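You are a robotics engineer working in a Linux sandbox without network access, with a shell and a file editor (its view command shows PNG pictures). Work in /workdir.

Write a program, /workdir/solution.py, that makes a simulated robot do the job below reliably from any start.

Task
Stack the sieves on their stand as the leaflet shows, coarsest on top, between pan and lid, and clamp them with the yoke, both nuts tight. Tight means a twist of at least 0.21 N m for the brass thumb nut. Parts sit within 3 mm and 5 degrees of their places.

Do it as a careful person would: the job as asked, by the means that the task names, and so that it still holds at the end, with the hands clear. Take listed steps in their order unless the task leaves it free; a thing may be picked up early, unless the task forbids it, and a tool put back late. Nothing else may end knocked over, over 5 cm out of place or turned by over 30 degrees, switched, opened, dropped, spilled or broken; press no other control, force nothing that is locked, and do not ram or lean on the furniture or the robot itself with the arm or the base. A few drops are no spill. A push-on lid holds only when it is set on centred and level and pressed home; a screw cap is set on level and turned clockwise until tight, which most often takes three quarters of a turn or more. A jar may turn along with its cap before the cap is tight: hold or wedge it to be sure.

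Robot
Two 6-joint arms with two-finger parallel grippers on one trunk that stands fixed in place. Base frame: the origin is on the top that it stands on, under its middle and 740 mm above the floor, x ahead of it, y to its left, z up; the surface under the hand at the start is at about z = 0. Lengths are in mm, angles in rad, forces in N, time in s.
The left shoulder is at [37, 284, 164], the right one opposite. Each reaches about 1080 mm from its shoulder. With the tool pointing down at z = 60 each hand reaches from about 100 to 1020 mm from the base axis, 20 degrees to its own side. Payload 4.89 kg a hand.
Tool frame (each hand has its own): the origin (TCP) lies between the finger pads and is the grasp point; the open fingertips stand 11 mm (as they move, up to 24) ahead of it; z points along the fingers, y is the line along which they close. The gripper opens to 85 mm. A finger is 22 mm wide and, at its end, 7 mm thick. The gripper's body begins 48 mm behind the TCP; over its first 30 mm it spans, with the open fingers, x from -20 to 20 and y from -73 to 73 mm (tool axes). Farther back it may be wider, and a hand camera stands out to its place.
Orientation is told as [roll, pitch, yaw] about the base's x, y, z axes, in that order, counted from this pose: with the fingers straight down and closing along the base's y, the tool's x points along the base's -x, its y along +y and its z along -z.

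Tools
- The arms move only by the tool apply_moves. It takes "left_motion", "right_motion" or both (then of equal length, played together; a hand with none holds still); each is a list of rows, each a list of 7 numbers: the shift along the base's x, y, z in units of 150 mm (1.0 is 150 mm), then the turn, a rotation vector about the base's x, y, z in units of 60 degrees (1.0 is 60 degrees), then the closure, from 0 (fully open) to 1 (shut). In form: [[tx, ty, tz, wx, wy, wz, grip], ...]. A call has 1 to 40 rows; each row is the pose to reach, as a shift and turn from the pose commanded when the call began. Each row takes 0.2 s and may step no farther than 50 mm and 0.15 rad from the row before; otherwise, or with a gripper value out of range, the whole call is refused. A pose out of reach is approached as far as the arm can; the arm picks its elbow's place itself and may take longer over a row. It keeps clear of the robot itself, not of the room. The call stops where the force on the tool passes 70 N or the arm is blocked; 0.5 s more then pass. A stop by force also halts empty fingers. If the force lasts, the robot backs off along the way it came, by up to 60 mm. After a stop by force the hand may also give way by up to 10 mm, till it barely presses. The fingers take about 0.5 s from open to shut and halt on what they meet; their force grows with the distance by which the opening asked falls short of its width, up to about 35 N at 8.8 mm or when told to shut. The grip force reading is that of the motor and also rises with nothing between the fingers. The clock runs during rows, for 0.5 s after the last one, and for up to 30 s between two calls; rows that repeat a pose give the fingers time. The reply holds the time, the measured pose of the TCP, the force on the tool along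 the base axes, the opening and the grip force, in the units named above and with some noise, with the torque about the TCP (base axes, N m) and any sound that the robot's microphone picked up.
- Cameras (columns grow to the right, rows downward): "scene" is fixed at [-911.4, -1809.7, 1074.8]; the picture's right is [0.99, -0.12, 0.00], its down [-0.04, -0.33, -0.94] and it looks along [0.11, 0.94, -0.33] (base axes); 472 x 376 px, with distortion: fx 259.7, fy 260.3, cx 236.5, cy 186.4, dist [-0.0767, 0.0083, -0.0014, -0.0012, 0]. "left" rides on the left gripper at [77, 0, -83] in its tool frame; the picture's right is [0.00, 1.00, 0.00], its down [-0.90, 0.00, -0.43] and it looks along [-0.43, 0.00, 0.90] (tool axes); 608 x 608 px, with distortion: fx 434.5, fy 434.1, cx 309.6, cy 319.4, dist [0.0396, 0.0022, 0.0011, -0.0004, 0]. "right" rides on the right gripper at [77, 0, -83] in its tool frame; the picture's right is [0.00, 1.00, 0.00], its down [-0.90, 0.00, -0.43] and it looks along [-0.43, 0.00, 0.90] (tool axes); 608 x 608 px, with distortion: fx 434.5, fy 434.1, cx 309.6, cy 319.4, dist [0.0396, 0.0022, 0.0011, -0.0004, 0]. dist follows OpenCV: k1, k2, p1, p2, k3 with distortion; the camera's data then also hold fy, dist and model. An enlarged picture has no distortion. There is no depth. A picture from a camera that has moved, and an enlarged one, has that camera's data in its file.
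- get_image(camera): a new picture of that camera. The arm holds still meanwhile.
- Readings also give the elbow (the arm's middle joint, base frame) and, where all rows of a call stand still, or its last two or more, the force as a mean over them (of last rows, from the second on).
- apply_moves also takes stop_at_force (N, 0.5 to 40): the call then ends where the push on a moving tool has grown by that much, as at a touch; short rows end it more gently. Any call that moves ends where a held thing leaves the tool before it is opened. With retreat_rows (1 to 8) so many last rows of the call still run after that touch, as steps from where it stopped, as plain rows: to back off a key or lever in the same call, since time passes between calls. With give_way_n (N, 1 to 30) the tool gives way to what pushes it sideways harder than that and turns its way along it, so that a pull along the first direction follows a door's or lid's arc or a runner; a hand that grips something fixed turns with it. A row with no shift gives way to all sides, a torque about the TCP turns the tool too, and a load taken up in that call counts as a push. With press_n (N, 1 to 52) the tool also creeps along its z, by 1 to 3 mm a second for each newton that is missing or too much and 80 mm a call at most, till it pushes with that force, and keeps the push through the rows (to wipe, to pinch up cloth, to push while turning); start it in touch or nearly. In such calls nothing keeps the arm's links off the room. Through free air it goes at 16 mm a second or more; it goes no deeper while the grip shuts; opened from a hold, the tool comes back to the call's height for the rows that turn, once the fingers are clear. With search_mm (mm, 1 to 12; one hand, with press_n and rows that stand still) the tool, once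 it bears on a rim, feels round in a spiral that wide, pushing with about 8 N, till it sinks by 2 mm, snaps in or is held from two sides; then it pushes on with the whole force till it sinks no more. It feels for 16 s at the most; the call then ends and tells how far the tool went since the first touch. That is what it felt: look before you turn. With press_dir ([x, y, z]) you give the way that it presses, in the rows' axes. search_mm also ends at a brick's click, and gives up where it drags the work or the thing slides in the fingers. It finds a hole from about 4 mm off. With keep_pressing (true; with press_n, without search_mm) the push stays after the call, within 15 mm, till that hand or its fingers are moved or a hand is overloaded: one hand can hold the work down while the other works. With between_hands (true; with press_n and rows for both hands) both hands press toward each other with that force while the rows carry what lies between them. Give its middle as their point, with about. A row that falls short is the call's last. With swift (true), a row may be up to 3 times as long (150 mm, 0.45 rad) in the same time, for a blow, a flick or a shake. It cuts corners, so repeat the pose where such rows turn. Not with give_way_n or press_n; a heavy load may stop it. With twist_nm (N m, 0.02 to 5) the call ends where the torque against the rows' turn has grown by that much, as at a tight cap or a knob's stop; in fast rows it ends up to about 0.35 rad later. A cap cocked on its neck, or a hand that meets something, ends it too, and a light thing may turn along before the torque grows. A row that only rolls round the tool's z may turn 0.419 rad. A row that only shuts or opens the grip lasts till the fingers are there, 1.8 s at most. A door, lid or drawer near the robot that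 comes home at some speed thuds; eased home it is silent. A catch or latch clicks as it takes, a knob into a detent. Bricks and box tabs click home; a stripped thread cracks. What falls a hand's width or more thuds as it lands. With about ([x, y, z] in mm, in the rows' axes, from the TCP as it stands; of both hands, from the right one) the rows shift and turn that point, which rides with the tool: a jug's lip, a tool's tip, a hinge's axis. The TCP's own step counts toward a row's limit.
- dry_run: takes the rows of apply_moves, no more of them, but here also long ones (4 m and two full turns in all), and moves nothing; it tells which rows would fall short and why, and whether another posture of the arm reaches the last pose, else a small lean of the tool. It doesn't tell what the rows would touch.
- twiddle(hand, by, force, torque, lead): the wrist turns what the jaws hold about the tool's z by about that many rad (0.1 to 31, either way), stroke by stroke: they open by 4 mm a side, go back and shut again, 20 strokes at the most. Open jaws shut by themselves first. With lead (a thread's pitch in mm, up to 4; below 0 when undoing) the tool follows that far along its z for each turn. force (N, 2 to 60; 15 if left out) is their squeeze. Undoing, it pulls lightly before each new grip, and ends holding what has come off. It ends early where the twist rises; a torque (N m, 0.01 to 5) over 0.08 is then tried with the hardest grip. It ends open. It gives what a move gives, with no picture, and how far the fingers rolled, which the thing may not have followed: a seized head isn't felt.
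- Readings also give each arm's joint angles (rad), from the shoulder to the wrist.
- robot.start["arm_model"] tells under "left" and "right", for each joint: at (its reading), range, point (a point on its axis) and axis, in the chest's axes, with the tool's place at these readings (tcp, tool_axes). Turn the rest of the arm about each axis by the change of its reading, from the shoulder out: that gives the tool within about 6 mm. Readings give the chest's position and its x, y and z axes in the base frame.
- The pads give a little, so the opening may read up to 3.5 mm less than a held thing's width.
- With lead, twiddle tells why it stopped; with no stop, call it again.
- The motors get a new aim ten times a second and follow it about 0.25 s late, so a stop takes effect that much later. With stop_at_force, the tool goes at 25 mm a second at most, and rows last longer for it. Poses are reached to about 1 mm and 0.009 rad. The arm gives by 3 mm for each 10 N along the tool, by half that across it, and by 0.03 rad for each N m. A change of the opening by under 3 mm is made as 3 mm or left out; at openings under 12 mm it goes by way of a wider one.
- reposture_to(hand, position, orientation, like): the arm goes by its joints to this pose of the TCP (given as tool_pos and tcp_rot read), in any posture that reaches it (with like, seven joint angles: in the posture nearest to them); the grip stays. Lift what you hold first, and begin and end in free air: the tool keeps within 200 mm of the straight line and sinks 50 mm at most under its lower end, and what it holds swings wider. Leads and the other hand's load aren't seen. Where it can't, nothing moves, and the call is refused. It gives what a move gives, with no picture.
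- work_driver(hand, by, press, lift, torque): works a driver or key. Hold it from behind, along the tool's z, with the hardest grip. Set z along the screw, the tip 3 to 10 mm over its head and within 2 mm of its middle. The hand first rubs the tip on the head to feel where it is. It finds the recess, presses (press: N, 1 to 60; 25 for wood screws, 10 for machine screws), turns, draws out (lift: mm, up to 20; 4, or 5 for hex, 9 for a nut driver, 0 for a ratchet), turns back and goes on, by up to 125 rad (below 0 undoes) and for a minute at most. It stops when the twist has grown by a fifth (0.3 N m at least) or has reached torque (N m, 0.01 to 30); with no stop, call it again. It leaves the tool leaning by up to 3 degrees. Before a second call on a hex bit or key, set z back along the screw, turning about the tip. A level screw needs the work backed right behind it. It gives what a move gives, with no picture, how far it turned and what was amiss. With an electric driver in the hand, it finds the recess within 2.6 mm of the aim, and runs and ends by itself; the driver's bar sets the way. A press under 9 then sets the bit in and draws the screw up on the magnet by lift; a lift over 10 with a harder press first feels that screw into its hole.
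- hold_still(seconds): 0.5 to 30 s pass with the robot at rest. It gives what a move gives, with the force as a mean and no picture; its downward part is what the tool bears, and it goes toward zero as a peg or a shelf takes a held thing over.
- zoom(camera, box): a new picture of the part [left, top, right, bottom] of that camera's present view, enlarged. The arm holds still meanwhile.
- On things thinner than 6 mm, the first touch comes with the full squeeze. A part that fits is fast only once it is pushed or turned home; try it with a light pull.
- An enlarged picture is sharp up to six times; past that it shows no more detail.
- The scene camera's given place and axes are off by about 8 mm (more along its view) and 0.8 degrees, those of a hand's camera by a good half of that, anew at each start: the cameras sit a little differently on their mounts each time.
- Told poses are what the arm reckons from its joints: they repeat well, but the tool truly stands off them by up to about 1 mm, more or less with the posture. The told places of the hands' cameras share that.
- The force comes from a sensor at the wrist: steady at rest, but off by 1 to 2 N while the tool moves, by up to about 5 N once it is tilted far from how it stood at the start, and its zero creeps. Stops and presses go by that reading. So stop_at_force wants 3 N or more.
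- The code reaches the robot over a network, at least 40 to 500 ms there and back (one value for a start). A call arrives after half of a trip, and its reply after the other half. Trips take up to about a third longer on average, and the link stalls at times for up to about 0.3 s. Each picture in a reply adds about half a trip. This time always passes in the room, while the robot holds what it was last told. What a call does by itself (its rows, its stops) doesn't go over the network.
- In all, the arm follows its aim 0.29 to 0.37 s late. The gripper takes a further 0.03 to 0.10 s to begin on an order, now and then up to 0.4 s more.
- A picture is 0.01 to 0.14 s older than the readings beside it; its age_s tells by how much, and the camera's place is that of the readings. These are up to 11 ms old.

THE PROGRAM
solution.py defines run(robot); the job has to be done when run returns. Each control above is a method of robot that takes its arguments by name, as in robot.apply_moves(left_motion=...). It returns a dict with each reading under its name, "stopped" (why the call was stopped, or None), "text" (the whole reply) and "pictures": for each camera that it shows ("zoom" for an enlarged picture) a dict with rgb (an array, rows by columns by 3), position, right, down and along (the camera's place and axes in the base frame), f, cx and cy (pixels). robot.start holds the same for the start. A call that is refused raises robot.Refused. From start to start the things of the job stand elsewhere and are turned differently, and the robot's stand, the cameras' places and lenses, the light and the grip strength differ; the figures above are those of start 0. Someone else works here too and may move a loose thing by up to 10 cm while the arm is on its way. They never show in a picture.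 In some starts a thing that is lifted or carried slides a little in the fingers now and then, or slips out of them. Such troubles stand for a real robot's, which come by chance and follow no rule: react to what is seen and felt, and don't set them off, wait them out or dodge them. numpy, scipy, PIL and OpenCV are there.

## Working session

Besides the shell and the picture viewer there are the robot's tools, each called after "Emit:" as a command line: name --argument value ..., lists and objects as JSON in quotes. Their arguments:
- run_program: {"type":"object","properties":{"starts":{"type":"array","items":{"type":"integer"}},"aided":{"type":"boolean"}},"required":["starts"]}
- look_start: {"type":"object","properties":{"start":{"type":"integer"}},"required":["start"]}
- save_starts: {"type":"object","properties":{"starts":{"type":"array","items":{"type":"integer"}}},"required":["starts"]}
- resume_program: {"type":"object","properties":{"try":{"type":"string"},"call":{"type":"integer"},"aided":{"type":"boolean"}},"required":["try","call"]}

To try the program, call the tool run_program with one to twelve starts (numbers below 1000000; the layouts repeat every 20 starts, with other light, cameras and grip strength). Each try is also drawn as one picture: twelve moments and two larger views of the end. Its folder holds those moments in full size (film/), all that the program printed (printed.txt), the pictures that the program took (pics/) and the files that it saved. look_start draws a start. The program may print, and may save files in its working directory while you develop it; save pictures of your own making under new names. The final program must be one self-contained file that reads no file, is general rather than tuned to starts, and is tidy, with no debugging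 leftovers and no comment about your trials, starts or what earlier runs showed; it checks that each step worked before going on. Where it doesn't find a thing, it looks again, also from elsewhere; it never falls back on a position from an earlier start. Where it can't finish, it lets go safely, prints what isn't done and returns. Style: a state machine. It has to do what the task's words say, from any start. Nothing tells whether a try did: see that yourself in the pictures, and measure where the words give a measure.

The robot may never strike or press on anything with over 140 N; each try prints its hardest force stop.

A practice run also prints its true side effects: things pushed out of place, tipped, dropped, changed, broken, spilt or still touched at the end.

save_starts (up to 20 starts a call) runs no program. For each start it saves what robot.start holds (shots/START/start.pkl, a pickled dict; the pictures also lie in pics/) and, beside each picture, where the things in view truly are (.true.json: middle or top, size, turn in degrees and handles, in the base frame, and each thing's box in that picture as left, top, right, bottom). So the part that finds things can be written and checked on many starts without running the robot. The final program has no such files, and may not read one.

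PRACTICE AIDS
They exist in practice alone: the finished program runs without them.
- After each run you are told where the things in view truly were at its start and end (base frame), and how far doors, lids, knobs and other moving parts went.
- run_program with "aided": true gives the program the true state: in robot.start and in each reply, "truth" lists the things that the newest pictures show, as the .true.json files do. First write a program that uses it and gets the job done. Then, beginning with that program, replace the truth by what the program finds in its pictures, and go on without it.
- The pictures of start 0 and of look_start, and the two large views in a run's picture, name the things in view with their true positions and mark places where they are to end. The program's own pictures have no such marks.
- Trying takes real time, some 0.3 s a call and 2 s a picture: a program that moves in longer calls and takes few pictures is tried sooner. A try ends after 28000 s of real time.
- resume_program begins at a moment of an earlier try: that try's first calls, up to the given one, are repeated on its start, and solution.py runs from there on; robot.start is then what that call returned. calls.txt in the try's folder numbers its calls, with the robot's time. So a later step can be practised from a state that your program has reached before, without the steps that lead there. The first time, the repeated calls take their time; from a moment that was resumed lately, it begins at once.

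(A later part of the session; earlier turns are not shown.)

```bash
cd /workdir && sed -n '/INSPECT red/,/INSPECT lid/p' runs/016_start101/log.txt | grep -v "apply_moves {'stop" | cut -c1-230
```

```text
 286.7 #234 INSPECT red sieve drift [ 1.22 -1.04 -0.  ] T [([320.0, -55.0, 149.0], -84.0, 0)] cpu 0.2
 290.1 #238     .sight_part black sieve near [296. 303.   4.] [296.6 302.6   5.3] yaw 0.0 tilt 0.0
 290.1 #238 FIND black sieve [296.6 302.6   5.3] yaw 0.0 tilt 0.0 T [([297.0, 303.0, 22.0], -52.0, 0)] cpu 0.6
 290.1 #238 RECHECK black sieve  T [([297.0, 303.0, 22.0], -52.0, 0)] cpu 0.0
 292.3 #241     .sight_part black sieve near [297. 303.   5.] [296.8 302.4   5. ] yaw 0.0 tilt 0.0
 292.3 #241     .sight_label [296.8 302.4   5. ] yaw -142.0 tilt 0.0
 292.3 #241 READ_LABEL black sieve [296.8 302.4   5. ] yaw -142.0 tilt 0.0 T [([297.0, 303.0, 22.0], -52.0, 0)] cpu 0.4
 292.3 #242 CHOOSE_GRIP black sieve left cost 6.4 pick -144 lean 0 spare None T [([297.0, 303.0, 22.0], -52.0, 0)] cpu 0.3
 296.8 #245 APPROACH black sieve [296.8 302.4   5. ] yaw -142.0 tilt 0.0 T [([308.0, 236.0, 22.0], -56.0, 0)] cpu 0.2
 296.8 #245 PRINT approach: the black sieve isn't where it was
 299.3 #246 RECOVER black sieve  T [([310.0, 219.0, 22.0], -58.0, 0)] cpu 0.0
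 300.9 #250     .sight_part black sieve near [310. 218.   4.] [309.9 218.5   5. ] yaw 0.0 tilt 0.0
 303.7 #254     .sight_part black sieve near [310. 218.   5.] [310.  218.1   5.1] yaw 0.0 tilt 0.0
 303.7 #254 FIND black sieve [310.  218.1   5.1] yaw 0.0 tilt 0.0 T [([310.0, 219.0, 22.0], -58.0, 0)] cpu 1.4
 307.0 #257     .sight_part red sieve near [318. -55. 131.] [319.2 -56.  130.6] yaw 0.0 tilt 0.0
 307.0 #257     .sight_label [319.2 -56.  130.6] yaw -174.0 tilt 0.0
 307.0 #257 RECHECK black sieve  T [([310.0, 219.0, 22.0], -58.0, 0)] cpu 0.2
 309.8 #260     .sight_part black sieve near [310. 218.   5.] [309.7 218.4   4.9] yaw 0.0 tilt 0.0
 309.8 #260     .sight_label [309.7 218.4   4.9] yaw -148.0 tilt 0.0
 309.8 #260 READ_LABEL black sieve [309.7 218.4   4.9] yaw -148.0 tilt 0.0 T [([310.0, 219.0, 22.0], -58.0, 0)] cpu 0.5
 309.8 #261 CHOOSE_GRIP black sieve left cost 6.8 pick -12 lean 0 spare None T [([310.0, 219.0, 22.0], -58.0, 0)] cpu 0.3
 315.6 #264 APPROACH black sieve [308.7 218.3   4.8] yaw -148.0 tilt 0.0 T [([310.0, 219.0, 22.0], -58.0, 0)] cpu 0.3
 320.5 #268 GRIP black sieve held [1.1 0.9 0.3] [ 0.2  0.  -0.3] at [309.4 218.9   4.8] yaw -160.0 tilt 0.0 w 3.5 T [([308.0, 218.0, 22.0], -58.0, 0)] cpu 0.1
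 327.4 #272     .sight_held [-7.61  0.05  8.28] [ 0.  -5.8 -0. ]
 327.4 #272 CARRY black sieve held [-6.5  0.9  8.6] [ 0.2 -5.8 -0.3] at [317.2 -64.  245.6] yaw 171.3 tilt 5.8 w 3.5 T [([317.0, -57.0, 270.0], -87.0, 0)] cpu 0.4
 327.4 #272 PRINT carry: the black sieve has slid too far in the fingers
 341.2 #277 RECOVER black sieve  T [([306.0, 222.0, 22.0], -58.0, 0)] cpu 0.0
 344.1 #281     .sight_part black sieve near [306. 221.   4.] [305.8 221.4   5.2] yaw 0.0 tilt 0.0
 344.1 #281 FIND black sieve [305.8 221.4   5.2] yaw 0.0 tilt 0.0 T [([306.0, 222.0, 22.0], -58.0, 0)] cpu 0.7
 347.6 #284     .sight_part red sieve near [318. -55. 131.] [318.9 -56.  130.6] yaw 0.0 tilt 0.0
 347.6 #284     .sight_label [318.9 -56.  130.6] yaw -174.0 tilt 0.0
 347.6 #284 RECHECK black sieve  T [([306.0, 222.0, 22.0], -58.0, 0)] cpu 0.2
 350.6 #287     .sight_part black sieve near [306. 221.   5.] [305.8 221.8   5.2] yaw 0.0 tilt 0.0
 350.6 #287     .sight_label [305.8 221.8   5.2] yaw -148.0 tilt 0.0
 350.6 #287 READ_LABEL black sieve [305.8 221.8   5.2] yaw -148.0 tilt 0.0 T [([306.0, 222.0, 22.0], -58.0, 0)] cpu 0.6
 350.6 #288 CHOOSE_GRIP black sieve left cost 9.2 pick -60 lean 0 spare None T [([306.0, 222.0, 22.0], -58.0, 0)] cpu 0.4
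 357.7 #291 APPROACH black sieve [305.1 222.4   4.8] yaw -148.0 tilt 0.0 T [([306.0, 222.0, 22.0], -58.0, 0)] cpu 0.3
 362.7 #295 GRIP black sieve held [ 0.  -1.7 -0.2] [0.2 0.3 0.2] at [304.  223.2   4.8] yaw 152.0 tilt 0.0 w 3.5 T [([305.0, 223.0, 22.0], -58.0, 0)] cpu 0.1
 369.5 #299     .sight_held [-0.05  0.74  0.  ] [ 0. -0. -0.]
 369.5 #299     .sight_base [ 0.15 -0.44  0.  ] -0.06
 369.5 #299 CARRY black sieve held [-0.  -1.  -0.2] [0.2 0.3 0.2] at [318.5 -56.3 253.6] yaw 123.4 tilt 0.3 w 3.5 T [([319.0, -57.0, 271.0], -87.0, 0)] cpu 0.4
 371.7 #301     .sight_held [-0.11 -0.53 -0.  ] [-0.  0. -0.]
 371.7 #301 AIM black sieve held [-0.1 -2.2 -0.2] [0.2 0.3 0.2] at [317.1 -53.8 176.2] yaw 123.4 tilt 0.2 w 3.5 off [ 0.63 -0.41 -0.  ] T [([318.0, -55.0, 193.0], -87.0, 0)] cpu 0.4
 385.0 #310 SEAT black sieve  T [([318.0, -57.0, 176.0], -87.0, 0)] cpu 0.0
 389.8 #313     .sight_part black sieve near [318. -55. 158.] [316.9 -57.6 159. ] yaw 0.0 tilt 0.0
 389.8 #313     .sight_label [316.9 -57.6 159. ] yaw -177.0 tilt 0.0
 389.8 #313 INSPECT black sieve drift [-0.79 -2.45  0.  ] T [([318.0, -57.0, 176.0], -87.0, 0)] cpu 0.5
 389.8 #313 PRINT inspect: the black sieve sits 2.8 mm and 0 degrees off
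 389.8 #313 RECOVER black sieve  T [([318.0, -57.0, 176.0], -87.0, 0)] cpu 0.0
 397.6 #318     .sight_part black sieve near [413. -81. 162.] None
 397.6 #319     .sight_part black sieve near [ 388. -123.  162.] None
 397.6 #320     .sight_part black sieve near [ 368. -140.  162.] None
 402.1 #324     .sight_part black sieve near [ 376. -138.  162.] None
 402.1 #325     .sight_part black sieve near [425. -28. 162.] None
 406.4 #329     .sight_part black sieve near [291. -61. 162.] None
 410.6 #333     .sight_part black sieve near [ 272. -105.    4.] None
 410.6 #334     .sight_part black sieve near [346. -59.  25.] None
 410.6 #335     .sight_part black sieve near [330. -93.  25.] None
 410.6 #336     .sight_part black sieve near [323. -18.  25.] None
 410.6 #337     .sight_part black sieve near [304. -13.  25.] None
 410.6 #338     .sight_part black sieve near [319. -57. 162.] [318.2 -56.1 158. ] yaw 0.0 tilt 8.3
 417.9 #342     .sight_part black sieve near [277. -73. 158.] None
 417.9 #343     .sight_part black sieve near [ 386. -124.  162.] None
 417.9 #344     .sight_part black sieve near [412. -81. 162.] None
 417.9 #345     .sight_part black sieve near [ 367. -140.  162.] None
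 417.9 #345 FIND black sieve [318.2 -56.1 158. ] yaw 0.0 tilt 8.3 T [([318.0, -57.0, 176.0], -87.0, 0)] cpu 13.0
 417.9 #345 RECHECK black sieve  T [([318.0, -57.0, 176.0], -87.0, 0)] cpu 0.0
 423.3 #348     .sight_part black sieve near [318. -56. 158.] [318.4 -55.9 158.9] yaw 0.0 tilt 0.0
 423.3 #348     .sight_label [318.4 -55.9 158.9] yaw -176.0 tilt 0.0
 423.3 #348 READ_LABEL black sieve [318.4 -55.9 158.9] yaw -176.0 tilt 0.0 T [([318.0, -57.0, 176.0], -87.0, 0)] cpu 0.3
 423.3 #349 CHOOSE_GRIP black sieve right cost 8.1 pick 132 lean 0 spare None T [([318.0, -57.0, 176.0], -87.0, 0)] cpu 0.6
 427.9 #352 APPROACH black sieve [320.1 -56.4 159. ] yaw -176.0 tilt 3.4 T [([318.0, -57.0, 176.0], -87.0, 0)] cpu 0.3
 432.6 #356 GRIP black sieve held [-0.7  0.1 -0.7] [-0.4  0.3  0.3] at [320.5 -55.9 159. ] yaw -44.0 tilt 3.4 w 3.2 T [([321.0, -57.0, 176.0], -89.0, 1)] cpu 0.2
 437.1 #360     .sight_held [-0.18 -0.06  0.  ] [-0.  0. -0.]
 437.1 #360     .sight_base [-0.22 -0.13  0.  ] -0.01
 437.1 #360 CARRY black sieve held [-0.9  0.1 -0.7] [-0.4  0.3  0.3] at [318.6 -55.1 253.9] yaw -44.6 tilt 0.3 w 3.2 T [([318.0, -57.0, 271.0], -90.0, 3)] cpu 0.4
 439.3 #362     .sight_held [-7.58 -0.05  8.74] [-0.  -3.4 -0. ]
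 439.3 #362 AIM black sieve held [-8.3  0.1  8. ] [-0.4 -3.1  0.3] at [323.1 -50.4 167.5] yaw -44.5 tilt 3.5 w 3.2 off [-0.39 -1.23  0.  ] T [([318.0, -57.0, 193.0], -90.0, 3)] cpu 0.3
 439.3 #362 PRINT aim: the black sieve has slid too far in the fingers
 450.6 #368 RECOVER black sieve  T [([318.0, -58.0, 179.0], -87.0, 11)] cpu 0.0
 453.0 #372     .sight_part black sieve near [337. -30. 157.] None
 453.0 #373     .sight_part black sieve near [293. -24. 157.] None
 453.0 #374     .sight_part black sieve near [415. -81. 162.] None
 453.0 #375     .sight_part black sieve near [ 390. -124.  162.] None
 453.0 #376     .sight_part black sieve near [ 369. -145.  162.] None
 459.2 #380     .sight_part black sieve near [412. -96.   4.] None
 459.2 #381     .sight_part black sieve near [405. -94.  25.] None
 459.2 #382     .sight_part black sieve near [313. -65. 162.] None
 465.2 #386     .sight_part black sieve near [310. -67. 162.] [324.3 -44.1 162.2] yaw 0.0 tilt 0.0
 469.7 #390     .sight_part black sieve near [328. -34. 162.] [312.  -63.2 164.6] yaw 0.0 tilt 0.0
 469.7 #390 FIND black sieve [312.  -63.2 164.6] yaw 0.0 tilt 0.0 T [([318.0, -58.0, 179.0], -87.0, 11)] cpu 10.6
 469.7 #390 RECHECK black sieve  T [([318.0, -58.0, 179.0], -87.0, 11)] cpu 0.0
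 472.2 #393     .sight_part black sieve near [312. -63. 165.] [311.8 -64.  164.3] yaw 0.0 tilt 0.0
 472.2 #393     .sight_label None
 476.3 #396     .sight_part black sieve near [312. -63. 165.] [317.  -65.2 158.4] yaw 0.0 tilt 6.2
 476.3 #396     .sight_label None
 482.8 #399     .sight_part black sieve near [312. -63. 165.] [312.3 -68.2 163.4] yaw 0.0 tilt 0.0
 482.8 #399     .sight_label [312.3 -68.2 163.4] yaw -58.0 tilt 0.0
 482.8 #399 READ_LABEL black sieve [312.3 -68.2 163.4] yaw -58.0 tilt 0.0 T [([318.0, -58.0, 179.0], -87.0, 11)] cpu 1.5
 482.8 #400 CHOOSE_GRIP black sieve right cost 9.9 pick -120 lean 0 spare None T [([318.0, -58.0, 179.0], -87.0, 11)] cpu 0.6
 486.9 #403 APPROACH black sieve [313.1 -72.5 166. ] yaw -58.0 tilt 4.7 T [([318.0, -58.0, 179.0], -87.0, 11)] cpu 0.3
 490.3 #405 GRIP black sieve  T [([319.0, -57.0, 179.0], -87.0, 6)] cpu 0.0
 490.3 #405 PRINT grip: the fingers didn't get down to the black sieve
 491.5 #406 RECOVER black sieve  T [([319.0, -57.0, 179.0], -87.0, 7)] cpu 0.0
 495.1 #410     .sight_part black sieve near [322. -40. 166.] [313.1 -60.6 165.1] yaw 0.0 tilt 0.0
 495.1 #410 FIND black sieve [313.1 -60.6 165.1] yaw 0.0 tilt 0.0 T [([319.0, -57.0, 179.0], -87.0, 7)] cpu 1.1
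 495.1 #410 RECHECK black sieve  T [([319.0, -57.0, 179.0], -87.0, 7)] cpu 0.0
 497.7 #413     .sight_part black sieve near [313. -61. 165.] [311.3 -60.3 166.4] yaw 0.0 tilt 0.0
 497.7 #413     .sight_label None
 501.7 #416     .sight_part black sieve near [313. -61. 165.] [318.9 -59.1 161.7] yaw 0.0 tilt 5.2
 501.7 #416     .sight_label None
 508.1 #419     .sight_part black sieve near [313. -61. 165.] None
 512.1 #422     .sight_part black sieve near [313. -61. 165.] [321.1 -58.4 166.6] yaw 0.0 tilt 2.9
 512.1 #422     .sight_label [321.1 -58.4 166.6] yaw 4.0 tilt 2.9
 512.1 #422 READ_LABEL black sieve [321.1 -58.4 166.6] yaw 4.0 tilt 2.9 T [([319.0, -57.0, 179.0], -87.0, 7)] cpu 1.9
 512.1 #423 CHOOSE_GRIP black sieve right cost 10.2 pick -132 lean 0 spare None T [([319.0, -57.0, 179.0], -87.0, 7)] cpu 0.6
 516.8 #426 APPROACH black sieve [321.1 -58.4 166.6] yaw 4.0 tilt 2.9 T [([319.0, -57.0, 179.0], -87.0, 7)] cpu 0.3
 516.8 #426 PRINT approach: the black sieve isn't where it was
 518.5 #427 RECOVER black sieve  T [([319.0, -57.0, 179.0], -87.0, 7)] cpu 0.0
 523.3 #431     .sight_part black sieve near [310. -25. 167.] None
 523.3 #432     .sight_part black sieve near [ 326. -103.  167.] None
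 523.3 #433     .sight_part black sieve near [422. -91.   4.] None
 523.3 #434     .sight_part black sieve near [406. -84.  25.] None
 523.3 #435     .sight_part black sieve near [416. -82. 162.] None
 523.3 #436     .sight_part black sieve near [ 390. -127.  162.] None
 523.3 #437     .sight_part black sieve near [ 371. -143.  162.] None
 531.4 #441     .sight_part black sieve near [406. -95.   4.] None
 531.4 #442     .sight_part black sieve near [ 396. -124.  162.] None
 536.5 #446     .sight_part black sieve near [ 331. -157.  162.] None
 541.1 #450     .sight_part black sieve near [321. -16.  25.] None
 541.1 #451     .sight_part black sieve near [ 308. -103.   25.] None
 541.1 #452     .sight_part black sieve near [292. -79.  25.] None
 541.1 #453     .sight_part black sieve near [287. -23.  25.] None
 541.1 #454     .sight_part black sieve near [320. -56. 162.] [318.4 -58.3 160.9] yaw 0.0 tilt 12.1
 547.4 #458     .sight_part black sieve near [293. -24. 161.] None
 547.4 #459     .sight_part black sieve near [426. -92.   4.] None
 547.4 #460     .sight_part black sieve near [410. -85.  25.] None
 547.4 #461     .sight_part black sieve near [ 388. -125.  162.] None
 547.4 #462     .sight_part black sieve near [ 367. -146.  162.] None
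 547.4 #462 FIND black sieve [318.4 -58.3 160.9] yaw 0.0 tilt 12.1 T [([319.0, -57.0, 179.0], -87.0, 7)] cpu 16.5
 547.4 #462 RECHECK black sieve  T [([319.0, -57.0, 179.0], -87.0, 7)] cpu 0.0
 553.5 #465     .sight_part black sieve near [318. -58. 161.] [320.7 -58.5 160. ] yaw 0.0 tilt 5.4
 553.5 #465     .sight_label [320.7 -58.5 160. ] yaw -179.0 tilt 5.4
 553.5 #465 READ_LABEL black sieve [320.7 -58.5 160. ] yaw -179.0 tilt 5.4 T [([319.0, -57.0, 179.0], -87.0, 7)] cpu 0.3
 553.5 #466 CHOOSE_GRIP black sieve right cost 15.1 pick 120 lean 0 spare None T [([319.0, -57.0, 179.0], -87.0, 7)] cpu 0.7
 558.0 #469 APPROACH black sieve [323.7 -56.2 159. ] yaw -179.0 tilt 5.7 T [([319.0, -57.0, 179.0], -87.0, 7)] cpu 0.2
 562.7 #473 GRIP black sieve held [-2.4 -0.1  1.1] [ 0.1 -0.   0.4] at [325.3 -54.9 158.8] yaw -59.0 tilt 5.7 w 4.0 T [([324.0, -55.0, 180.0], -94.0, 7)] cpu 0.2
 567.6 #477     .sight_held [-0.54  0.43  0.  ] [-0. -0.  0.]
 567.6 #477     .sight_base [0.02 0.17 0.  ] 0.07
 567.6 #477 CARRY black sieve held [-3.   0.3  1.1] [ 0.1 -0.   0.4] at [318.5 -54.4 253.2] yaw -56.8 tilt 0.2 w 4.0 T [([316.0, -57.0, 275.0], -93.0, 2)] cpu 0.3
 569.8 #479     .sight_held [-0.19 -0.24 -0.  ] [ 0. -0. -0.]
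 569.8 #479 AIM black sieve held [-2.6 -0.4  1.1] [ 0.1 -0.   0.4] at [319.4 -56.  175.7] yaw -56.3 tilt 0.3 w 4.0 off [-0.39 -1.23  0.  ] T [([317.0, -58.0, 197.0], -92.0, 2)] cpu 0.4
 581.9 #488 SEAT black sieve  T [([319.0, -56.0, 179.0], -92.0, 7)] cpu 0.0
 583.8 #491     .sight_part black sieve near [319. -54. 158.] [320.9 -57.  159.9] yaw 0.0 tilt 6.5
 583.8 #491     .sight_label [320.9 -57.  159.9] yaw 176.0 tilt 6.5
 583.8 #491 INSPECT black sieve drift [ 2.01 -2.89  0.  ] T [([319.0, -56.0, 179.0], -92.0, 7)] cpu 0.6
 583.8 #491 PRINT inspect: the black sieve sits 4.0 mm and 10 degrees off
 583.8 #491 RECOVER black sieve  T [([319.0, -56.0, 179.0], -92.0, 7)] cpu 0.0
 585.7 #495     .sight_part black sieve near [282. -70. 161.] None
 585.7 #496     .sight_part black sieve near [291. -25. 161.] None
 585.7 #497     .sight_part black sieve near [417. -90.  25.] None
 585.7 #498     .sight_part black sieve near [ 389. -124.  162.] None
 585.7 #499     .sight_part black sieve near [415. -81. 162.] None
 585.7 #500     .sight_part black sieve near [ 371. -142.  162.] None
 593.1 #504     .sight_part black sieve near [413. -95.   4.] None
 593.1 #505     .sight_part black sieve near [395. -85.  25.] None
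 597.7 #509     .sight_part black sieve near [312. -66. 162.] [317.6 -56.4 162.7] yaw 0.0 tilt 5.3
 601.4 #513     .sight_part black sieve near [281. -71. 163.] None
 601.4 #514     .sight_part black sieve near [290. -26. 163.] None
 601.4 #515     .sight_part black sieve near [433. -93.   4.] None
 601.4 #516     .sight_part black sieve near [418. -88.  25.] None
 601.4 #517     .sight_part black sieve near [414. -30. 162.] None
 601.4 #518     .sight_part black sieve near [414. -82. 162.] None
 601.4 #519     .sight_part black sieve near [ 369. -142.  162.] None
 601.4 #519 FIND black sieve [317.6 -56.4 162.7] yaw 0.0 tilt 5.3 T [([319.0, -56.0, 179.0], -92.0, 7)] cpu 14.0
 601.4 #519 RECHECK black sieve  T [([319.0, -56.0, 179.0], -92.0, 7)] cpu 0.0
 609.6 #522     .sight_part black sieve near [318. -56. 163.] [311.3 -60.  167.9] yaw 0.0 tilt 3.3
 609.6 #522     .sight_label None
 613.7 #525     .sight_part black sieve near [318. -56. 163.] [318.  -59.4 161.6] yaw 0.0 tilt 0.0
 613.7 #525     .sight_label None
 620.0 #528     .sight_part black sieve near [318. -56. 163.] None
 624.0 #531     .sight_part black sieve near [318. -56. 163.] [315.7 -57.6 162.7] yaw 0.0 tilt 0.0
 624.0 #531     .sight_label None
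 631.4 #534     .sight_part black sieve near [318. -56. 163.] [317.4 -57.  163.2] yaw 0.0 tilt 5.1
 631.4 #534     .sight_label [317.4 -57.  163.2] yaw 175.0 tilt 5.1
 631.4 #534 READ_LABEL black sieve [317.4 -57.  163.2] yaw 175.0 tilt 5.1 T [([319.0, -56.0, 179.0], -92.0, 7)] cpu 2.2
 631.4 #535 CHOOSE_GRIP black sieve right cost 16.9 pick 12 lean 0 spare None T [([319.0, -56.0, 179.0], -92.0, 7)] cpu 0.8
 638.8 #538 APPROACH black sieve [317.4 -57.  163.2] yaw 175.0 tilt 5.1 T [([319.0, -56.0, 179.0], -92.0, 7)] cpu 0.4
 638.8 #538 PRINT approach: the black sieve isn't where it was
 640.6 #539 RECOVER black sieve  T [([319.0, -56.0, 179.0], -92.0, 7)] cpu 0.0
 644.2 #543     .sight_part black sieve near [290. -26. 163.] None
 644.2 #544     .sight_part black sieve near [413. -85.  25.] None
 644.2 #545     .sight_part black sieve near [ 388. -124.  162.] None
 644.2 #546     .sight_part black sieve near [352.  39. 162.] None
 644.2 #547     .sight_part black sieve near [ 367. -145.  162.] None
 649.9 #551     .sight_part black sieve near [408. -93.   4.] None
 649.9 #552     .sight_part black sieve near [400. -90.  25.] None
 649.9 #553     .sight_part black sieve near [423. -90.  25.] None
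 655.8 #557     .sight_part black sieve near [301. -64. 162.] None
 655.8 #558     .sight_part black sieve near [228. -70. 162.] None
 661.2 #562     .sight_part black sieve near [336. -25.  25.] None
 661.2 #563     .sight_part black sieve near [312. -16.  25.] None
 661.2 #564     .sight_part black sieve near [293. -28.  25.] None
 661.2 #565     .sight_part black sieve near [ 297. -101.   25.] None
 661.2 #566     .sight_part black sieve near [321. -56. 162.] [318.3 -57.4 161.3] yaw 0.0 tilt 8.6
 667.7 #570     .sight_part black sieve near [290. -25. 161.] None
 667.7 #571     .sight_part black sieve near [428. -90.   4.] None
 667.7 #572     .sight_part black sieve near [413. -84.  25.] None
 667.7 #573     .sight_part black sieve near [ 388. -124.  162.] None
 667.7 #574     .sight_part black sieve near [ 369. -143.  162.] None
 667.7 #575     .sight_part black sieve near [ 388. -131.  162.] None
 667.7 #575 FIND black sieve [318.3 -57.4 161.3] yaw 0.0 tilt 8.6 T [([319.0, -56.0, 179.0], -92.0, 7)] cpu 16.4
 667.7 #575 RECHECK black sieve  T [([319.0, -56.0, 179.0], -92.0, 7)] cpu 0.0
 674.6 #578     .sight_part black sieve near [318. -57. 161.] [319.9 -57.7 160.9] yaw 0.0 tilt 6.0
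 674.6 #578     .sight_label [319.9 -57.7 160.9] yaw 176.0 tilt 6.0
 674.6 #578 READ_LABEL black sieve [319.9 -57.7 160.9] yaw 176.0 tilt 6.0 T [([319.0, -56.0, 179.0], -92.0, 7)] cpu 0.4
 674.6 #579 CHOOSE_GRIP black sieve right cost 18.9 pick 60 lean 0 spare None T [([319.0, -56.0, 179.0], -92.0, 7)] cpu 0.8
 679.3 #582 APPROACH black sieve [319.8 -57.7 161.5] yaw 176.0 tilt 7.2 T [([319.0, -56.0, 179.0], -92.0, 7)] cpu 0.2
 684.2 #586 GRIP black sieve held [-1.2  1.   0.3] [0.2 0.2 0.4] at [320.6 -57.1 161.4] yaw -124.0 tilt 7.2 w 3.5 T [([321.0, -57.0, 180.0], -94.0, 6)] cpu 0.2
 688.8 #590     .sight_held [0.08 0.87 0.  ] [-0.  0.  0.]
 688.8 #590     .sight_base [0.72 0.19 0.  ] -0.01
 688.8 #590 CARRY black sieve held [-1.1  1.9  0.3] [0.2 0.2 0.4] at [320.4 -54.5 254.3] yaw -116.8 tilt 0.2 w 3.5 T [([318.0, -56.0, 272.0], -87.0, 2)] cpu 0.4
 691.1 #592     .sight_held [0.27 0.46 0.  ] [ 0. -0. -0.]
 691.1 #592 AIM black sieve held [-0.9  1.5  0.3] [0.2 0.2 0.4] at [319.3 -55.9 175.7] yaw -116.4 tilt 0.2 w 3.5 off [ 1.01 -1.45  0.  ] T [([318.0, -58.0, 193.0], -87.0, 2)] cpu 0.4
 708.2 #606 SEAT black sieve  T [([319.0, -56.0, 176.0], -87.0, 0)] cpu 0.1
 710.0 #609     .sight_part black sieve near [319. -54. 158.] [319.5 -55.5 158.6] yaw 0.0 tilt 0.0
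 710.0 #609     .sight_label [319.5 -55.5 158.6] yaw -177.0 tilt 0.0
 710.0 #609 INSPECT black sieve drift [ 0.58 -1.32  0.  ] T [([319.0, -56.0, 176.0], -87.0, 0)] cpu 0.5
 713.6 #613     .sight_part lid near [ 463. -386.    4.] [ 463.8 -386.1    3.3] yaw 0.0 tilt 0.0
 713.6 #613 FIND lid [ 463.8 -386.1    3.3] yaw 0.0 tilt 0.0 T [([462.0, -387.0, 23.0], -86.0, 0)] cpu 0.4
 713.6 #613 RECHECK lid  T [([462.0, -387.0, 23.0], -86.0, 0)] cpu 0.0
 713.6 #614 CHOOSE_GRIP lid right cost 4.6 pick 0 lean 0 spare None T [([462.0, -387.0, 23.0], -86.0, 0)] cpu 0.3
 718.6 #617 APPROACH lid [ 463.4 -386.3    3.6] yaw 0.0 tilt 0.0 T [([462.0, -387.0, 23.0], -86.0, 0)] cpu 0.2
 723.5 #621 GRIP lid held [ 0.3  0.1 -0.8] [-0.1 -0.2 -0.1] at [ 463.4 -385.9    3.6] yaw 0.0 tilt 0.0 w 18.0 T [([462.0, -386.0, 23.0], -86.0, 0)] cpu 0.1
 731.1 #625     .sight_held [ 0.44 -0.3   0.  ] [0. 0. 0.]
 731.1 #625     .sight_base [-0.09  0.08  0.  ] 0.02
 731.1 #625 CARRY lid held [ 0.7 -0.2 -0.8] [-0.1 -0.2 -0.1] at [319.6 -55.3 256.3] yaw 51.5 tilt 0.4 w 18.0 T [([319.0, -56.0, 275.0], -35.0, 0)] cpu 0.2
 733.0 #627     .sight_held [ 0.59 -0.77  0.  ] [ 0. -0.  0.]
 733.0 #627 AIM lid held [ 0.9 -0.6 -0.8] [-0.1 -0.2 -0.1] at [319.3 -55.8 203.4] yaw 51.5 tilt 0.3 w 18.0 off [ 0.29 -0.66  0.  ] T [([319.0, -56.0, 222.0], -35.0, 0)] cpu 0.2
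 739.1 #631 SEAT lid  T [([319.0, -55.0, 204.0], -35.0, 0)] cpu 0.0
 741.5 #634     .sight_part lid near [319. -54. 185.] [319.8 -54.1 184.2] yaw 0.0 tilt 0.0
 741.5 #634 INSPECT lid drift [ 0.89  0.06 -0.  ] T [([319.0, -55.0, 204.0], -35.0, 0)] cpu 0.2
```

```bash
cd /workdir && grep -v "sight_part.*None\|RECHECK" runs/016_start105/log.txt | sed -n '/FIND pan/,/INSPECT blue/p' | cut -c1-250 | sed 's/stopped in row \([0-9]*\).*as far along as the tool got/row \1/'; grep -B7 "PRINT carry" runs/016_start105/log.txt | cut -c1-220
```

```text
  88.1 #75 FIND pan [ 330.4 -304.6    4.3] yaw 0.0 tilt 0.0 T [([331.0, -303.0, 22.0], -89.0, 0)] cpu 0.5
  88.1 #76 CHOOSE_GRIP pan right cost 5.8 pick 120 lean 0 spare None T [([331.0, -303.0, 22.0], -89.0, 0)] cpu 0.4
  93.9 #79 APPROACH pan [ 330.3 -304.9    3.9] yaw 0.0 tilt 0.0 T [([331.0, -303.0, 22.0], -89.0, 0)] cpu 0.1
  98.8 #83 GRIP pan held [ 1.4 -0.3  0.7] [-0.3  0.2 -0.1] at [ 330.2 -305.7    3.9] yaw 120.0 tilt 0.0 w 3.6 T [([331.0, -304.0, 22.0], -90.0, 0)] cpu 0.1
 105.9 #87     .sight_held [ 0.2   0.98 -0.01] [-0.  0.  0.]
 105.9 #87     .sight_base [ 0.01 -0.27  0.  ] -0.12
 105.9 #87 CARRY pan held [1.6 0.7 0.7] [-0.3  0.2 -0.1] at [303.9 -91.4 253.6] yaw 179.9 tilt 0.1 w 3.6 T [([304.0, -90.0, 271.0], -30.0, 0)] cpu 0.2
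 109.6 #89     .sight_held [ 1.28 -0.03  7.01] [ 0.   3.5 -0. ]
 109.6 #89 AIM pan held [ 2.7 -0.3  7.7] [-0.3  3.8 -0.1] at [306.3 -92.5  34.2] yaw 179.8 tilt 3.5 w 3.6 off [0. 0. 0.] T [([305.0, -90.0, 59.0], -30.0, 0)] cpu 0.2
 116.1 #93    apply_moves {'stop_at_force': 4} row 9 [253.0, -91.5, 67.7] F [-0.4, 0.3, -1.2] 
 119.4 #95 SEAT pan  T [([305.0, -90.0, 42.0], -30.0, 2)] cpu 0.0
 123.0 #98     .sight_part pan near [305. -91.  23.] [303.1 -90.6  26. ] yaw 0.0 tilt 3.1
 123.0 #98 INSPECT pan drift [-1.59  0.69  0.  ] T [([305.0, -90.0, 42.0], -30.0, 2)] cpu 0.2
 123.0 #98 PRINT inspect: the pan sits 3.5 mm and 3 degrees off
 123.0 #98 RECOVER pan  T [([305.0, -90.0, 42.0], -30.0, 2)] cpu 0.0
 125.0 #102     .sight_part pan near [306. -92.  19.] [303.3 -90.7  25.8] yaw 0.0 tilt 2.8
 125.0 #102 FIND pan [303.3 -90.7  25.8] yaw 0.0 tilt 2.8 T [([305.0, -90.0, 42.0], -30.0, 2)] cpu 0.8
 125.0 #103 CHOOSE_GRIP pan right cost 7.4 pick 0 lean 0 spare None T [([305.0, -90.0, 42.0], -30.0, 2)] cpu 0.5
 132.5 #106 APPROACH pan [306.  -91.7  27.1] yaw 0.0 tilt 0.0 T [([305.0, -90.0, 42.0], -30.0, 2)] cpu 0.2
 137.8 #110 GRIP pan held [ 2.1 -1.4 -0.5] [-0.1  0.3 -0.4] at [306.5 -92.9  27.1] yaw 0.0 tilt 0.0 w 3.6 T [([305.0, -90.0, 41.0], -29.0, 0)] cpu 0.1
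 143.2 #114     .sight_held [ 0.35  0.05 -0.  ] [-0. -0. -0.]
 143.2 #114     .sight_base [-0.03 -0.25  0.  ] -0.07
 143.2 #114 CARRY pan held [ 2.5 -1.3 -0.5] [-0.1  0.3 -0.4] at [303.6 -91.3 254.6] yaw 0.2 tilt 0.3 w 3.6 T [([303.0, -89.0, 268.0], -28.0, 0)] cpu 0.3
 146.9 #116     .sight_held [ 0.24  0.11 -0.  ] [ 0. -0.  0.]
 146.9 #116 AIM pan held [ 2.4 -1.3 -0.5] [-0.1  0.3 -0.4] at [304.6 -90.4  40.4] yaw -0.3 tilt 0.3 w 3.6 off [-0.79  0.34  0.  ] T [([304.0, -88.0, 53.0], -29.0, 1)] cpu 0.2
 152.3 #120    apply_moves {'stop_at_force': 4} row 4 [354.6, -89.1, 71.9] F [0.5, -0.7, -0.3]
 159.4 #126    apply_moves {'stop_at_force': 4} row 6 [355.8, -89.8, 67.8] F [-0.2, -0.2, 1.2]
 167.3 #133    apply_moves {'stop_at_force': 4} row 4 [354.4, -90.1, 72.3] F [2.1, -1.4, -1.0]
 174.9 #140    apply_moves {'stop_at_force': 4} row 3 [354.6, -88.4, 73.9] F [1.8, -2.8, -1.5]
 178.6 #143    apply_moves {'stop_at_force': 4} row 4 [353.8, -90.7, 71.9] F [3.0, -0.7, 0.7] 
 182.0 #146    apply_moves {'stop_at_force': 4} row 3 [356.1, -87.7, 73.9] F [0.0, -1.2, -0.2]
 189.8 #153    apply_moves {'stop_at_force': 4} row 3 [345.9, -85.4, 70.6] F [2.4, 0.1, 2.5] w
 197.6 #160    apply_moves {'stop_at_force': 4} row 4 [352.6, -90.7, 73.0] F [3.0, -0.5, 0.9] 
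 204.6 #166    apply_moves {'stop_at_force': 4} row 5 [356.0, -90.8, 69.5] F [0.0, -0.4, -0.5]
 204.6 #166 SEAT pan  T [([305.0, -90.0, 42.0], -28.0, 2)] cpu 0.2
 204.6 #166 PRINT seat: the pan doesn't go home
 205.9 #167    apply_moves {'stop_at_force': 5} row 3 [356.3, -90.9, 69.0] F [0.1, -0.2, 0.5] 
 209.2 #169 RECOVER pan  T [([305.0, -90.0, 41.0], -28.0, 0)] cpu 0.0
 212.8 #173     .sight_part pan near [303. -91.  28.] [305.3 -91.1  23.5] yaw 0.0 tilt 0.0
 212.8 #173 FIND pan [305.3 -91.1  23.5] yaw 0.0 tilt 0.0 T [([305.0, -90.0, 41.0], -28.0, 0)] cpu 0.6
 212.8 #174 CHOOSE_GRIP pan right cost 10.9 pick 0 lean 0 spare None T [([305.0, -90.0, 41.0], -28.0, 0)] cpu 0.5
 220.1 #177 APPROACH pan [305.  -90.7  23. ] yaw 0.0 tilt 0.0 T [([305.0, -90.0, 41.0], -28.0, 0)] cpu 0.1
 225.2 #181 GRIP pan held [-0.5 -0.9 -0.4] [ 0.2 -0.2  0.3] at [304.2 -90.9  23. ] yaw 0.0 tilt 0.0 w 3.6 T [([305.0, -90.0, 41.0], -27.0, 0)] cpu 0.1
 235.1 #185     .sight_held [0.48 0.13 5.3 ] [-0. -0.  0.]
 235.1 #185     .sight_base [ 0.11 -0.53  0.  ] -0.08
 235.1 #185 CARRY pan held [ 0.  -0.8  4.9] [ 0.2 -0.2  0.3] at [304.7 -92.2 248.9] yaw 179.6 tilt 0.3 w 3.6 T [([303.0, -92.0, 271.0], 152.0, 0)] cpu 0.2
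 238.7 #187     .sight_held [ 2.42 -0.05  6.57] [-0.   3.2 -0. ]
 238.7 #187 AIM pan held [ 2.  -0.9  6.2] [0.2 3.  0.3] at [303.9 -92.4  39.4] yaw -179.9 tilt 3.1 w 3.6 off [-0.79  0.34  0.  ] T [([302.0, -90.0, 63.0], 153.0, 0)] cpu 0.2
 242.8 #189    apply_moves {'stop_at_force': 4} row 8 [252.3, -92.2, 69.4] F [0.2, -0.1, -0.6]
 246.1 #191 SEAT pan  T [([305.0, -90.0, 41.0], 153.0, 0)] cpu 0.0
 249.7 #194     .sight_part pan near [305. -91.  23.] [304.8 -91.5  23.6] yaw 0.0 tilt 0.0
 249.7 #194 INSPECT pan drift [ 0.11 -0.26  0.  ] T [([305.0, -90.0, 41.0], 153.0, 0)] cpu 0.2
 256.2 #199     .sight_part blue sieve near [443. 254.   5.] [443.2 254.1   4. ] yaw 0.0 tilt 0.0
 256.2 #199 FIND blue sieve [443.2 254.1   4. ] yaw 0.0 tilt 0.0 T [([442.0, 254.0, 22.0], -120.0, 0)] cpu 0.3
 258.6 #202     .sight_part blue sieve near [443. 254.   4.] [443.1 253.8   3.9] yaw 0.0 tilt 0.0
 258.6 #202     .sight_label [443.1 253.8   3.9] yaw 150.0 tilt 0.0
 258.6 #202 READ_LABEL blue sieve [443.1 253.8   3.9] yaw 150.0 tilt 0.0 T [([442.0, 254.0, 22.0], -120.0, 0)] cpu 0.2
 258.6 #203 CHOOSE_GRIP blue sieve left cost 9.1 pick 0 lean 0 spare None T [([442.0, 254.0, 22.0], -120.0, 0)] cpu 0.3
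 265.8 #206 APPROACH blue sieve [442.8 253.9   4.1] yaw 150.0 tilt 0.0 T [([442.0, 254.0, 22.0], -120.0, 0)] cpu 0.1
 270.6 #210 GRIP blue sieve held [0.  0.1 0.1] [-0.1 -0.3  0.1] at [443.3 254.5   4.1] yaw 150.0 tilt 0.0 w 4.0 T [([443.0, 254.0, 22.0], -119.0, 0)] cpu 0.1
 278.9 #214     .sight_held [0.27 0.42 0.  ] [ 0. -0.  0.]
 278.9 #214     .sight_base [0.1  0.08 0.  ] -0.15
 278.9 #214 CARRY blue sieve held [0.3 0.5 0.1] [-0.1 -0.3  0.1] at [306.6 -89.9 252.9] yaw -179.9 tilt 0.2 w 4.0 T [([306.0, -90.0, 270.0], -89.0, 0)] cpu 0.3
 282.7 #216     .sight_held [ 0.02  0.38 -0.  ] [ 0. -0. -0.]
 282.7 #216 AIM blue sieve held [0.1 0.4 0.1] [-0.1 -0.3  0.1] at [306.6 -89.2  67.9] yaw 180.0 tilt 0.2 w 4.0 off [ 0.05 -0.13  0.  ] T [([306.0, -90.0, 85.0], -89.0, 0)] cpu 0.2
 286.7 #218    apply_moves {'stop_at_force': 4} row 8 [254.1, -89.7, 91.4] F [0.3, -1.8, 0.3] w
 290.0 #220 SEAT blue sieve  T [([305.0, -90.0, 68.0], -89.0, 0)] cpu 0.0
 293.6 #223     .sight_part blue sieve near [306. -89.  50.] [305.9 -89.6  49.6] yaw 0.0 tilt 0.0
 293.6 #223     .sight_label [305.9 -89.6  49.6] yaw -179.0 tilt 0.0
 293.6 #223 INSPECT blue sieve drift [-0.09 -0.2  -0.  ] T [([305.0, -90.0, 68.0], -89.0, 0)] cpu 0.2
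 429.2 #326     .sight_label [302.8 254.3   5. ] yaw -143.0 tilt 0.0
 429.2 #326 READ_LABEL black sieve [302.8 254.3   5. ] yaw -143.0 tilt 0.0 T [([302.0, 254.0, 22.0], -52.0, 0)] cpu 0.6
 429.2 #327 CHOOSE_GRIP black sieve left cost 6.4 pick -144 lean 0 spare None T [([302.0, 254.0, 22.0], -52.0, 0)] cpu 0.5
 435.0 #330 APPROACH black sieve [303.  254.6   4.2] yaw -143.0 tilt 0.0 T [([302.0, 254.0, 22.0], -52.0, 0)] cpu 0.3
 440.2 #334 GRIP black sieve held [-0.7  1.2 -0.9] [ 0.  -0.1 -0. ] at [304.2 256.1   4.2] yaw 73.0 tilt 0.0 w 4.0 T [([303.0, 255.0, 22.0], -51.0, 0)] cpu 0.2
 448.4 #338     .sight_held [-10.84  -0.02   9.29] [-0. -0. -0.]
 448.4 #338 CARRY black sieve held [-11.5   1.2   8.4] [ 0.  -0.1 -0. ] at [313.1 -98.5 245.1] yaw 36.2 tilt 0.3 w 4.0 T [([306.0, -89.0, 272.0], -88.0, 0)] cpu 0.4
 448.4 #338 PRINT carry: the black sieve has slid too far in the fingers
--
 575.9 #425     .sight_held [-0.04  0.02 -0.03] [ 0. -0. -0.]
 575.9 #425     .sight_base None
 577.6 #427     .sight_held [ 0.17 -0.2   0.15] [-0.  0.  0.]
 577.6 #427     .sight_base None
 580.8 #429     .sight_held [-0.18  0.22 -0.15] [ 0.1 -0.  -0.1]
 580.8 #429     .sight_base None
 580.8 #429 CARRY yoke held [ 0.   0.5 -0. ] [-0.1  0.4 -0.2] at [ 374.1 -151.7  268.7] yaw 90.0 tilt 0.3 w 36.0 T [([374.0, -150.0, 275.0], -90.0, 0)] cpu 1.6
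 580.8 #429 PRINT carry: the stand isn't where it was
--
 624.6 #454     .sight_held [-0.67 -0.19 -0.55] [ 0.1  0.  -0.1]
 624.6 #454     .sight_base None
 626.4 #456     .sight_held [-0.32  0.19 -0.27] [-0. -0.  0.]
 626.4 #456     .sight_base None
 630.4 #458     .sight_held [-0.05 -0.34 -0.04] [ 0.1  0.  -0.1]
 630.4 #458     .sight_base None
 630.4 #458 CARRY yoke held [0.1 0.2 0.4] [-0.2  0.3  0.2] at [ 374.9 -150.7  267.9] yaw 90.1 tilt 0.4 w 36.0 T [([375.0, -148.0, 274.0], -90.0, 0)] cpu 1.6
 630.4 #458 PRINT carry: the stand isn't where it was
```

```bash
cd /workdir && grep -B6 "PRINT appr" runs/016_start100/log.txt | cut -c1-220; grep -B12 "PRINT insp\|PRINT carry: the bl" runs/016_start109/log.txt | cut -c1-220| sed 's/stopped in row \([0-9]*\).*/row \1/'; grep -h "CALIBRATE" runs/016*/log.txt | cut -c1-260
```

```text
 382.7 #321 INSPECT yoke drift [0.04 0.13 0.  ] T [([305.0, -40.0, 205.0], -90.0, 3)] cpu 0.3
 385.5 #325     .sight_part first nut near [ 326. -357.    4.] [ 326.  -356.4    4. ] yaw 0.0 tilt 0.0
 385.5 #325 FIND first nut [ 326.  -356.4    4. ] yaw 0.0 tilt 0.0 T [([327.0, -357.0, 12.0], 90.0, 0), ([323.0, -408.0, 12.0], 80.0, 0)] cpu 0.3
 385.5 #325 RECHECK first nut  T [([327.0, -357.0, 12.0], 90.0, 0), ([323.0, -408.0, 12.0], 80.0, 0)] cpu 0.0
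 385.5 #326 CHOOSE_GRIP first nut right cost 8.0 pick 72 lean 0 spare None T [([327.0, -357.0, 12.0], 90.0, 0), ([323.0, -408.0, 12.0], 80.0, 0)] cpu 0.4
 391.6 #329 APPROACH first nut [ 326.  -356.4    4. ] yaw 0.0 tilt 0.0 T [([355.0, -366.0, 12.0], 88.0, 0), ([323.0, -408.0, 12.0], 80.0, 0)] cpu 0.2
 391.6 #329 PRINT approach: the first nut isn't where it was
 136.4 #108 APPROACH blue sieve [441.3 306.    3.8] yaw 150.0 tilt 0.0 T [([440.0, 306.0, 22.0], -120.0, 0)] cpu 0.1
 141.3 #112 GRIP blue sieve held [0.2 0.9 0.4] [-0.4 -0.  -0.2] at [442.  305.9   3.8] yaw 150.0 tilt 0.0 w 4.0 T [([440.0, 306.0, 22.0], -120.0, 0)] cpu 0.1
 149.6 #116     .sight_held [-0.83 -0.43  4.9 ] [0. 0. 0.]
 149.6 #116     .sight_base [-0.37 -0.28  0.  ] -0.01
 149.6 #116 CARRY blue sieve held [-0.6  0.4  5.3] [-0.4 -0.  -0.2] at [316.6 -47.2 247.8] yaw 179.9 tilt 0.4 w 3.6 T [([316.0, -46.0, 266.0], -98.0, 1)] cpu 0.3
 153.0 #118     .sight_held [-0.94 -0.54  5.38] [-0. -0.  0.]
 153.0 #118 AIM blue sieve held [-0.7  0.3  5.7] [-0.4 -0.  -0.2] at [316.9 -46.7  68.3] yaw -179.6 tilt 0.1 w 3.6 off [-0.07  0.22  0.  ] T [([316.0, -46.0, 87.0], -97.0, 1)] cpu 0.2
 157.3 #120    apply_moves {'stop_at_force': 4} row 9
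 160.4 #122 SEAT blue sieve  T [([315.0, -46.0, 68.0], -98.0, 0)] cpu 0.0
 164.0 #125     .sight_part blue sieve near [317. -47.  50.] [316.6 -46.5  49.7] yaw 0.0 tilt 0.0
 164.0 #125     .sight_label [316.6 -46.5  49.7] yaw 172.0 tilt 0.0
 164.0 #125 INSPECT blue sieve drift [-0.2   0.51 -0.  ] T [([315.0, -46.0, 68.0], -98.0, 0)] cpu 0.2
 164.0 #125 PRINT inspect: the blue sieve sits 0.6 mm and 8 degrees off
--
 359.8 #267     .sight_part black sieve near [293. 308.  19.] [306.2 308.7  13.7] yaw 0.0 tilt 0.0
 359.8 #267     .sight_label None
 364.9 #270     .sight_part black sieve near [293. 308.  19.] [297.9 310.8  12.9] yaw 0.0 tilt 0.0
 364.9 #270     .sight_label None
 369.3 #273     .sight_part black sieve near [293. 308.  19.] [297.5 304.2  13.5] yaw 0.0 tilt 2.6
 369.3 #273     .sight_label [297.5 304.2  13.5] yaw -140.0 tilt 2.6
 369.3 #273 READ_LABEL black sieve [297.5 304.2  13.5] yaw -140.0 tilt 2.6 T [([300.0, 307.0, 22.0], -52.0, 0)] cpu 2.7
 369.3 #274 CHOOSE_GRIP black sieve left cost 6.4 pick -144 lean 0 spare None T [([300.0, 307.0, 22.0], -52.0, 0)] cpu 0.3
 375.3 #277 APPROACH black sieve [298.9 305.   11.5] yaw -140.0 tilt 4.1 T [([300.0, 307.0, 22.0], -52.0, 0)] cpu 0.3
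 380.3 #281 GRIP black sieve held [ 0.9 -2.2  0.4] [0.3 0.  0.1] at [298.  303.2  11.6] yaw 76.0 tilt 4.1 w 4.0 T [([300.0, 306.0, 25.0], -52.0, 4)] cpu 0.2
 388.3 #285     .sight_held [-9.6  -0.09 11.44] [-0.  0. -0.]
 388.3 #285 CARRY black sieve held [-8.7 -2.3 11.9] [0.3 0.  0.1] at [322.5 -54.6 242. ] yaw 35.9 tilt 0.3 w 4.0 T [([320.0, -46.0, 266.0], -93.0, 1)] cpu 0.3
 388.3 #285 PRINT carry: the black sieve has slid too far in the fingers
  26.9 #22 CALIBRATE pan ([([0.0, 0.0, 0.0, 0.0, 0.0, 0.0], '[302.  -45.1   0. ] yaw 179.6 tilt 0.0'), ([-4.7, 0.1, -1.7, -3.6, 9.4, -4.3], '[306.3 -40.8   0. ] yaw -179.9 tilt 0.0')], [([305.0, -40.0, 112.0], -90.0, 0)]) T [([327.0, -247.0, 22.0], -90.0, 0)] 
  64.6 #63 CALIBRATE pan ([([-2.3, -2.7, -1.9, -8.6, -4.7, 5.3], '[304.1 -39.6   0. ] yaw 179.8 tilt 0.0'), ([-4.7, 0.1, -1.7, -3.6, 9.4, -4.3], '[306.3 -40.8   0. ] yaw -179.9 tilt 0.0')], [([305.0, -40.0, 112.0], -90.0, 0)]) T [([327.0, -247.0, 22.0], -90.0,
  29.0 #22 CALIBRATE pan ([([0.0, 0.0, 0.0, 0.0, 0.0, 0.0], '[319.7 -60.6   0. ] yaw -176.8 tilt 0.0'), ([-0.1, 1.4, -1.9, 2.8, -0.8, 2.2], '[317.6 -55.2   0. ] yaw -176.7 tilt 0.0')], [([318.0, -55.0, 112.0], -87.0, 0)]) T [([320.0, -259.0, 22.0], -86.0, 0)] 
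  68.5 #62 CALIBRATE pan ([([1.5, -1.3, 14.0, -5.1, -2.4, 1.4], '[318.9 -54.2   0. ] yaw -176.6 tilt 0.0'), ([-0.1, 1.4, -1.9, 2.8, -0.8, 2.2], '[317.6 -55.2   0. ] yaw -176.7 tilt 0.0')], [([318.0, -55.0, 112.0], -87.0, 0)]) T [([320.0, -259.0, 22.0], -86.0, 
  26.9 #22 CALIBRATE pan ([([0.0, 0.0, 0.0, 0.0, 0.0, 0.0], '[314.7   8.    0. ] yaw -179.7 tilt 0.0'), ([3.8, -1.8, -5.4, 6.1, -10.3, 1.4], '[305.9  10.6   0. ] yaw 180.0 tilt 0.0')], [([305.0, 10.0, 112.0], -90.0, 0)]) T [([327.0, -197.0, 22.0], -90.0, 0)] c
  60.6 #60 CALIBRATE pan ([([1.1, -0.2, -1.7, 8.1, 1.2, -0.3], '[305.   10.1   0. ] yaw -180.0 tilt 0.0'), ([3.8, -1.8, -5.4, 6.1, -10.3, 1.4], '[305.9  10.6   0. ] yaw 180.0 tilt 0.0')], [([305.0, 10.0, 112.0], -90.0, 0)]) T [([327.0, -197.0, 22.0], -90.0, 0)
  25.6 #22 CALIBRATE pan ([([0.0, 0.0, 0.0, 0.0, 0.0, 0.0], '[302.2 -62.5   0. ] yaw 179.0 tilt 0.0'), ([-0.3, 0.9, 7.4, -5.5, 0.5, 1.5], '[307.6 -53.5   0. ] yaw 178.8 tilt 0.0')], [([307.0, -53.0, 112.0], -91.0, 0)]) T [([327.0, -247.0, 22.0], -90.0, 0)] cpu
  61.9 #64 CALIBRATE pan ([([-0.8, -3.2, 7.8, 8.8, 0.0, 3.6], '[305.9 -51.4   0. ] yaw 178.8 tilt 0.0'), ([-0.3, 0.9, 7.4, -5.5, 0.5, 1.5], '[307.6 -53.5   0. ] yaw 178.8 tilt 0.0')], [([307.0, -53.0, 112.0], -91.0, 0)]) T [([327.0, -247.0, 22.0], -90.0, 0)] c
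  29.4 #22 CALIBRATE pan ([([0.0, 0.0, 0.0, 0.0, 0.0, 0.0], '[ 297.  -101.9    0. ] yaw 179.6 tilt 0.0'), ([-0.1, -0.3, 3.8, -10.5, 7.6, -5.7], '[305.9 -89.4   0. ] yaw -179.9 tilt 0.0')], [([305.0, -90.0, 112.0], -90.0, 0)]) T [([331.0, -303.0, 22.0], -89.0, 
  74.9 #62 CALIBRATE pan ([([-3.8, 0.1, -8.9, -4.5, -0.6, -2.4], '[304.7 -91.3   0. ] yaw 179.9 tilt 0.0'), ([-0.1, -0.3, 3.8, -10.5, 7.6, -5.7], '[305.9 -89.4   0. ] yaw -179.9 tilt 0.0')], [([305.0, -90.0, 112.0], -90.0, 0)]) T [([331.0, -303.0, 22.0], -89.0
  30.0 #22 CALIBRATE pan ([([0.0, 0.0, 0.0, 0.0, 0.0, 0.0], '[318.8 -48.9   0. ] yaw -179.6 tilt 0.0'), ([-1.3, 1.1, -2.6, 1.2, -2.2, 2.7], '[316.8 -47.    0. ] yaw -179.9 tilt 0.0')], [([316.0, -46.0, 112.0], -90.0, 0)]) T [([327.0, -234.0, 22.0], -90.0, 0)] 
  74.7 #62 CALIBRATE pan ([([-0.9, 1.5, -10.9, -4.2, 4.1, 2.4], '[314.2 -46.9   0. ] yaw -179.9 tilt 0.0'), ([-1.3, 1.1, -2.6, 1.2, -2.2, 2.7], '[316.8 -47.    0. ] yaw -179.9 tilt 0.0')], [([316.0, -46.0, 112.0], -90.0, 0)]) T [([327.0, -234.0, 22.0], -90.0, 
```

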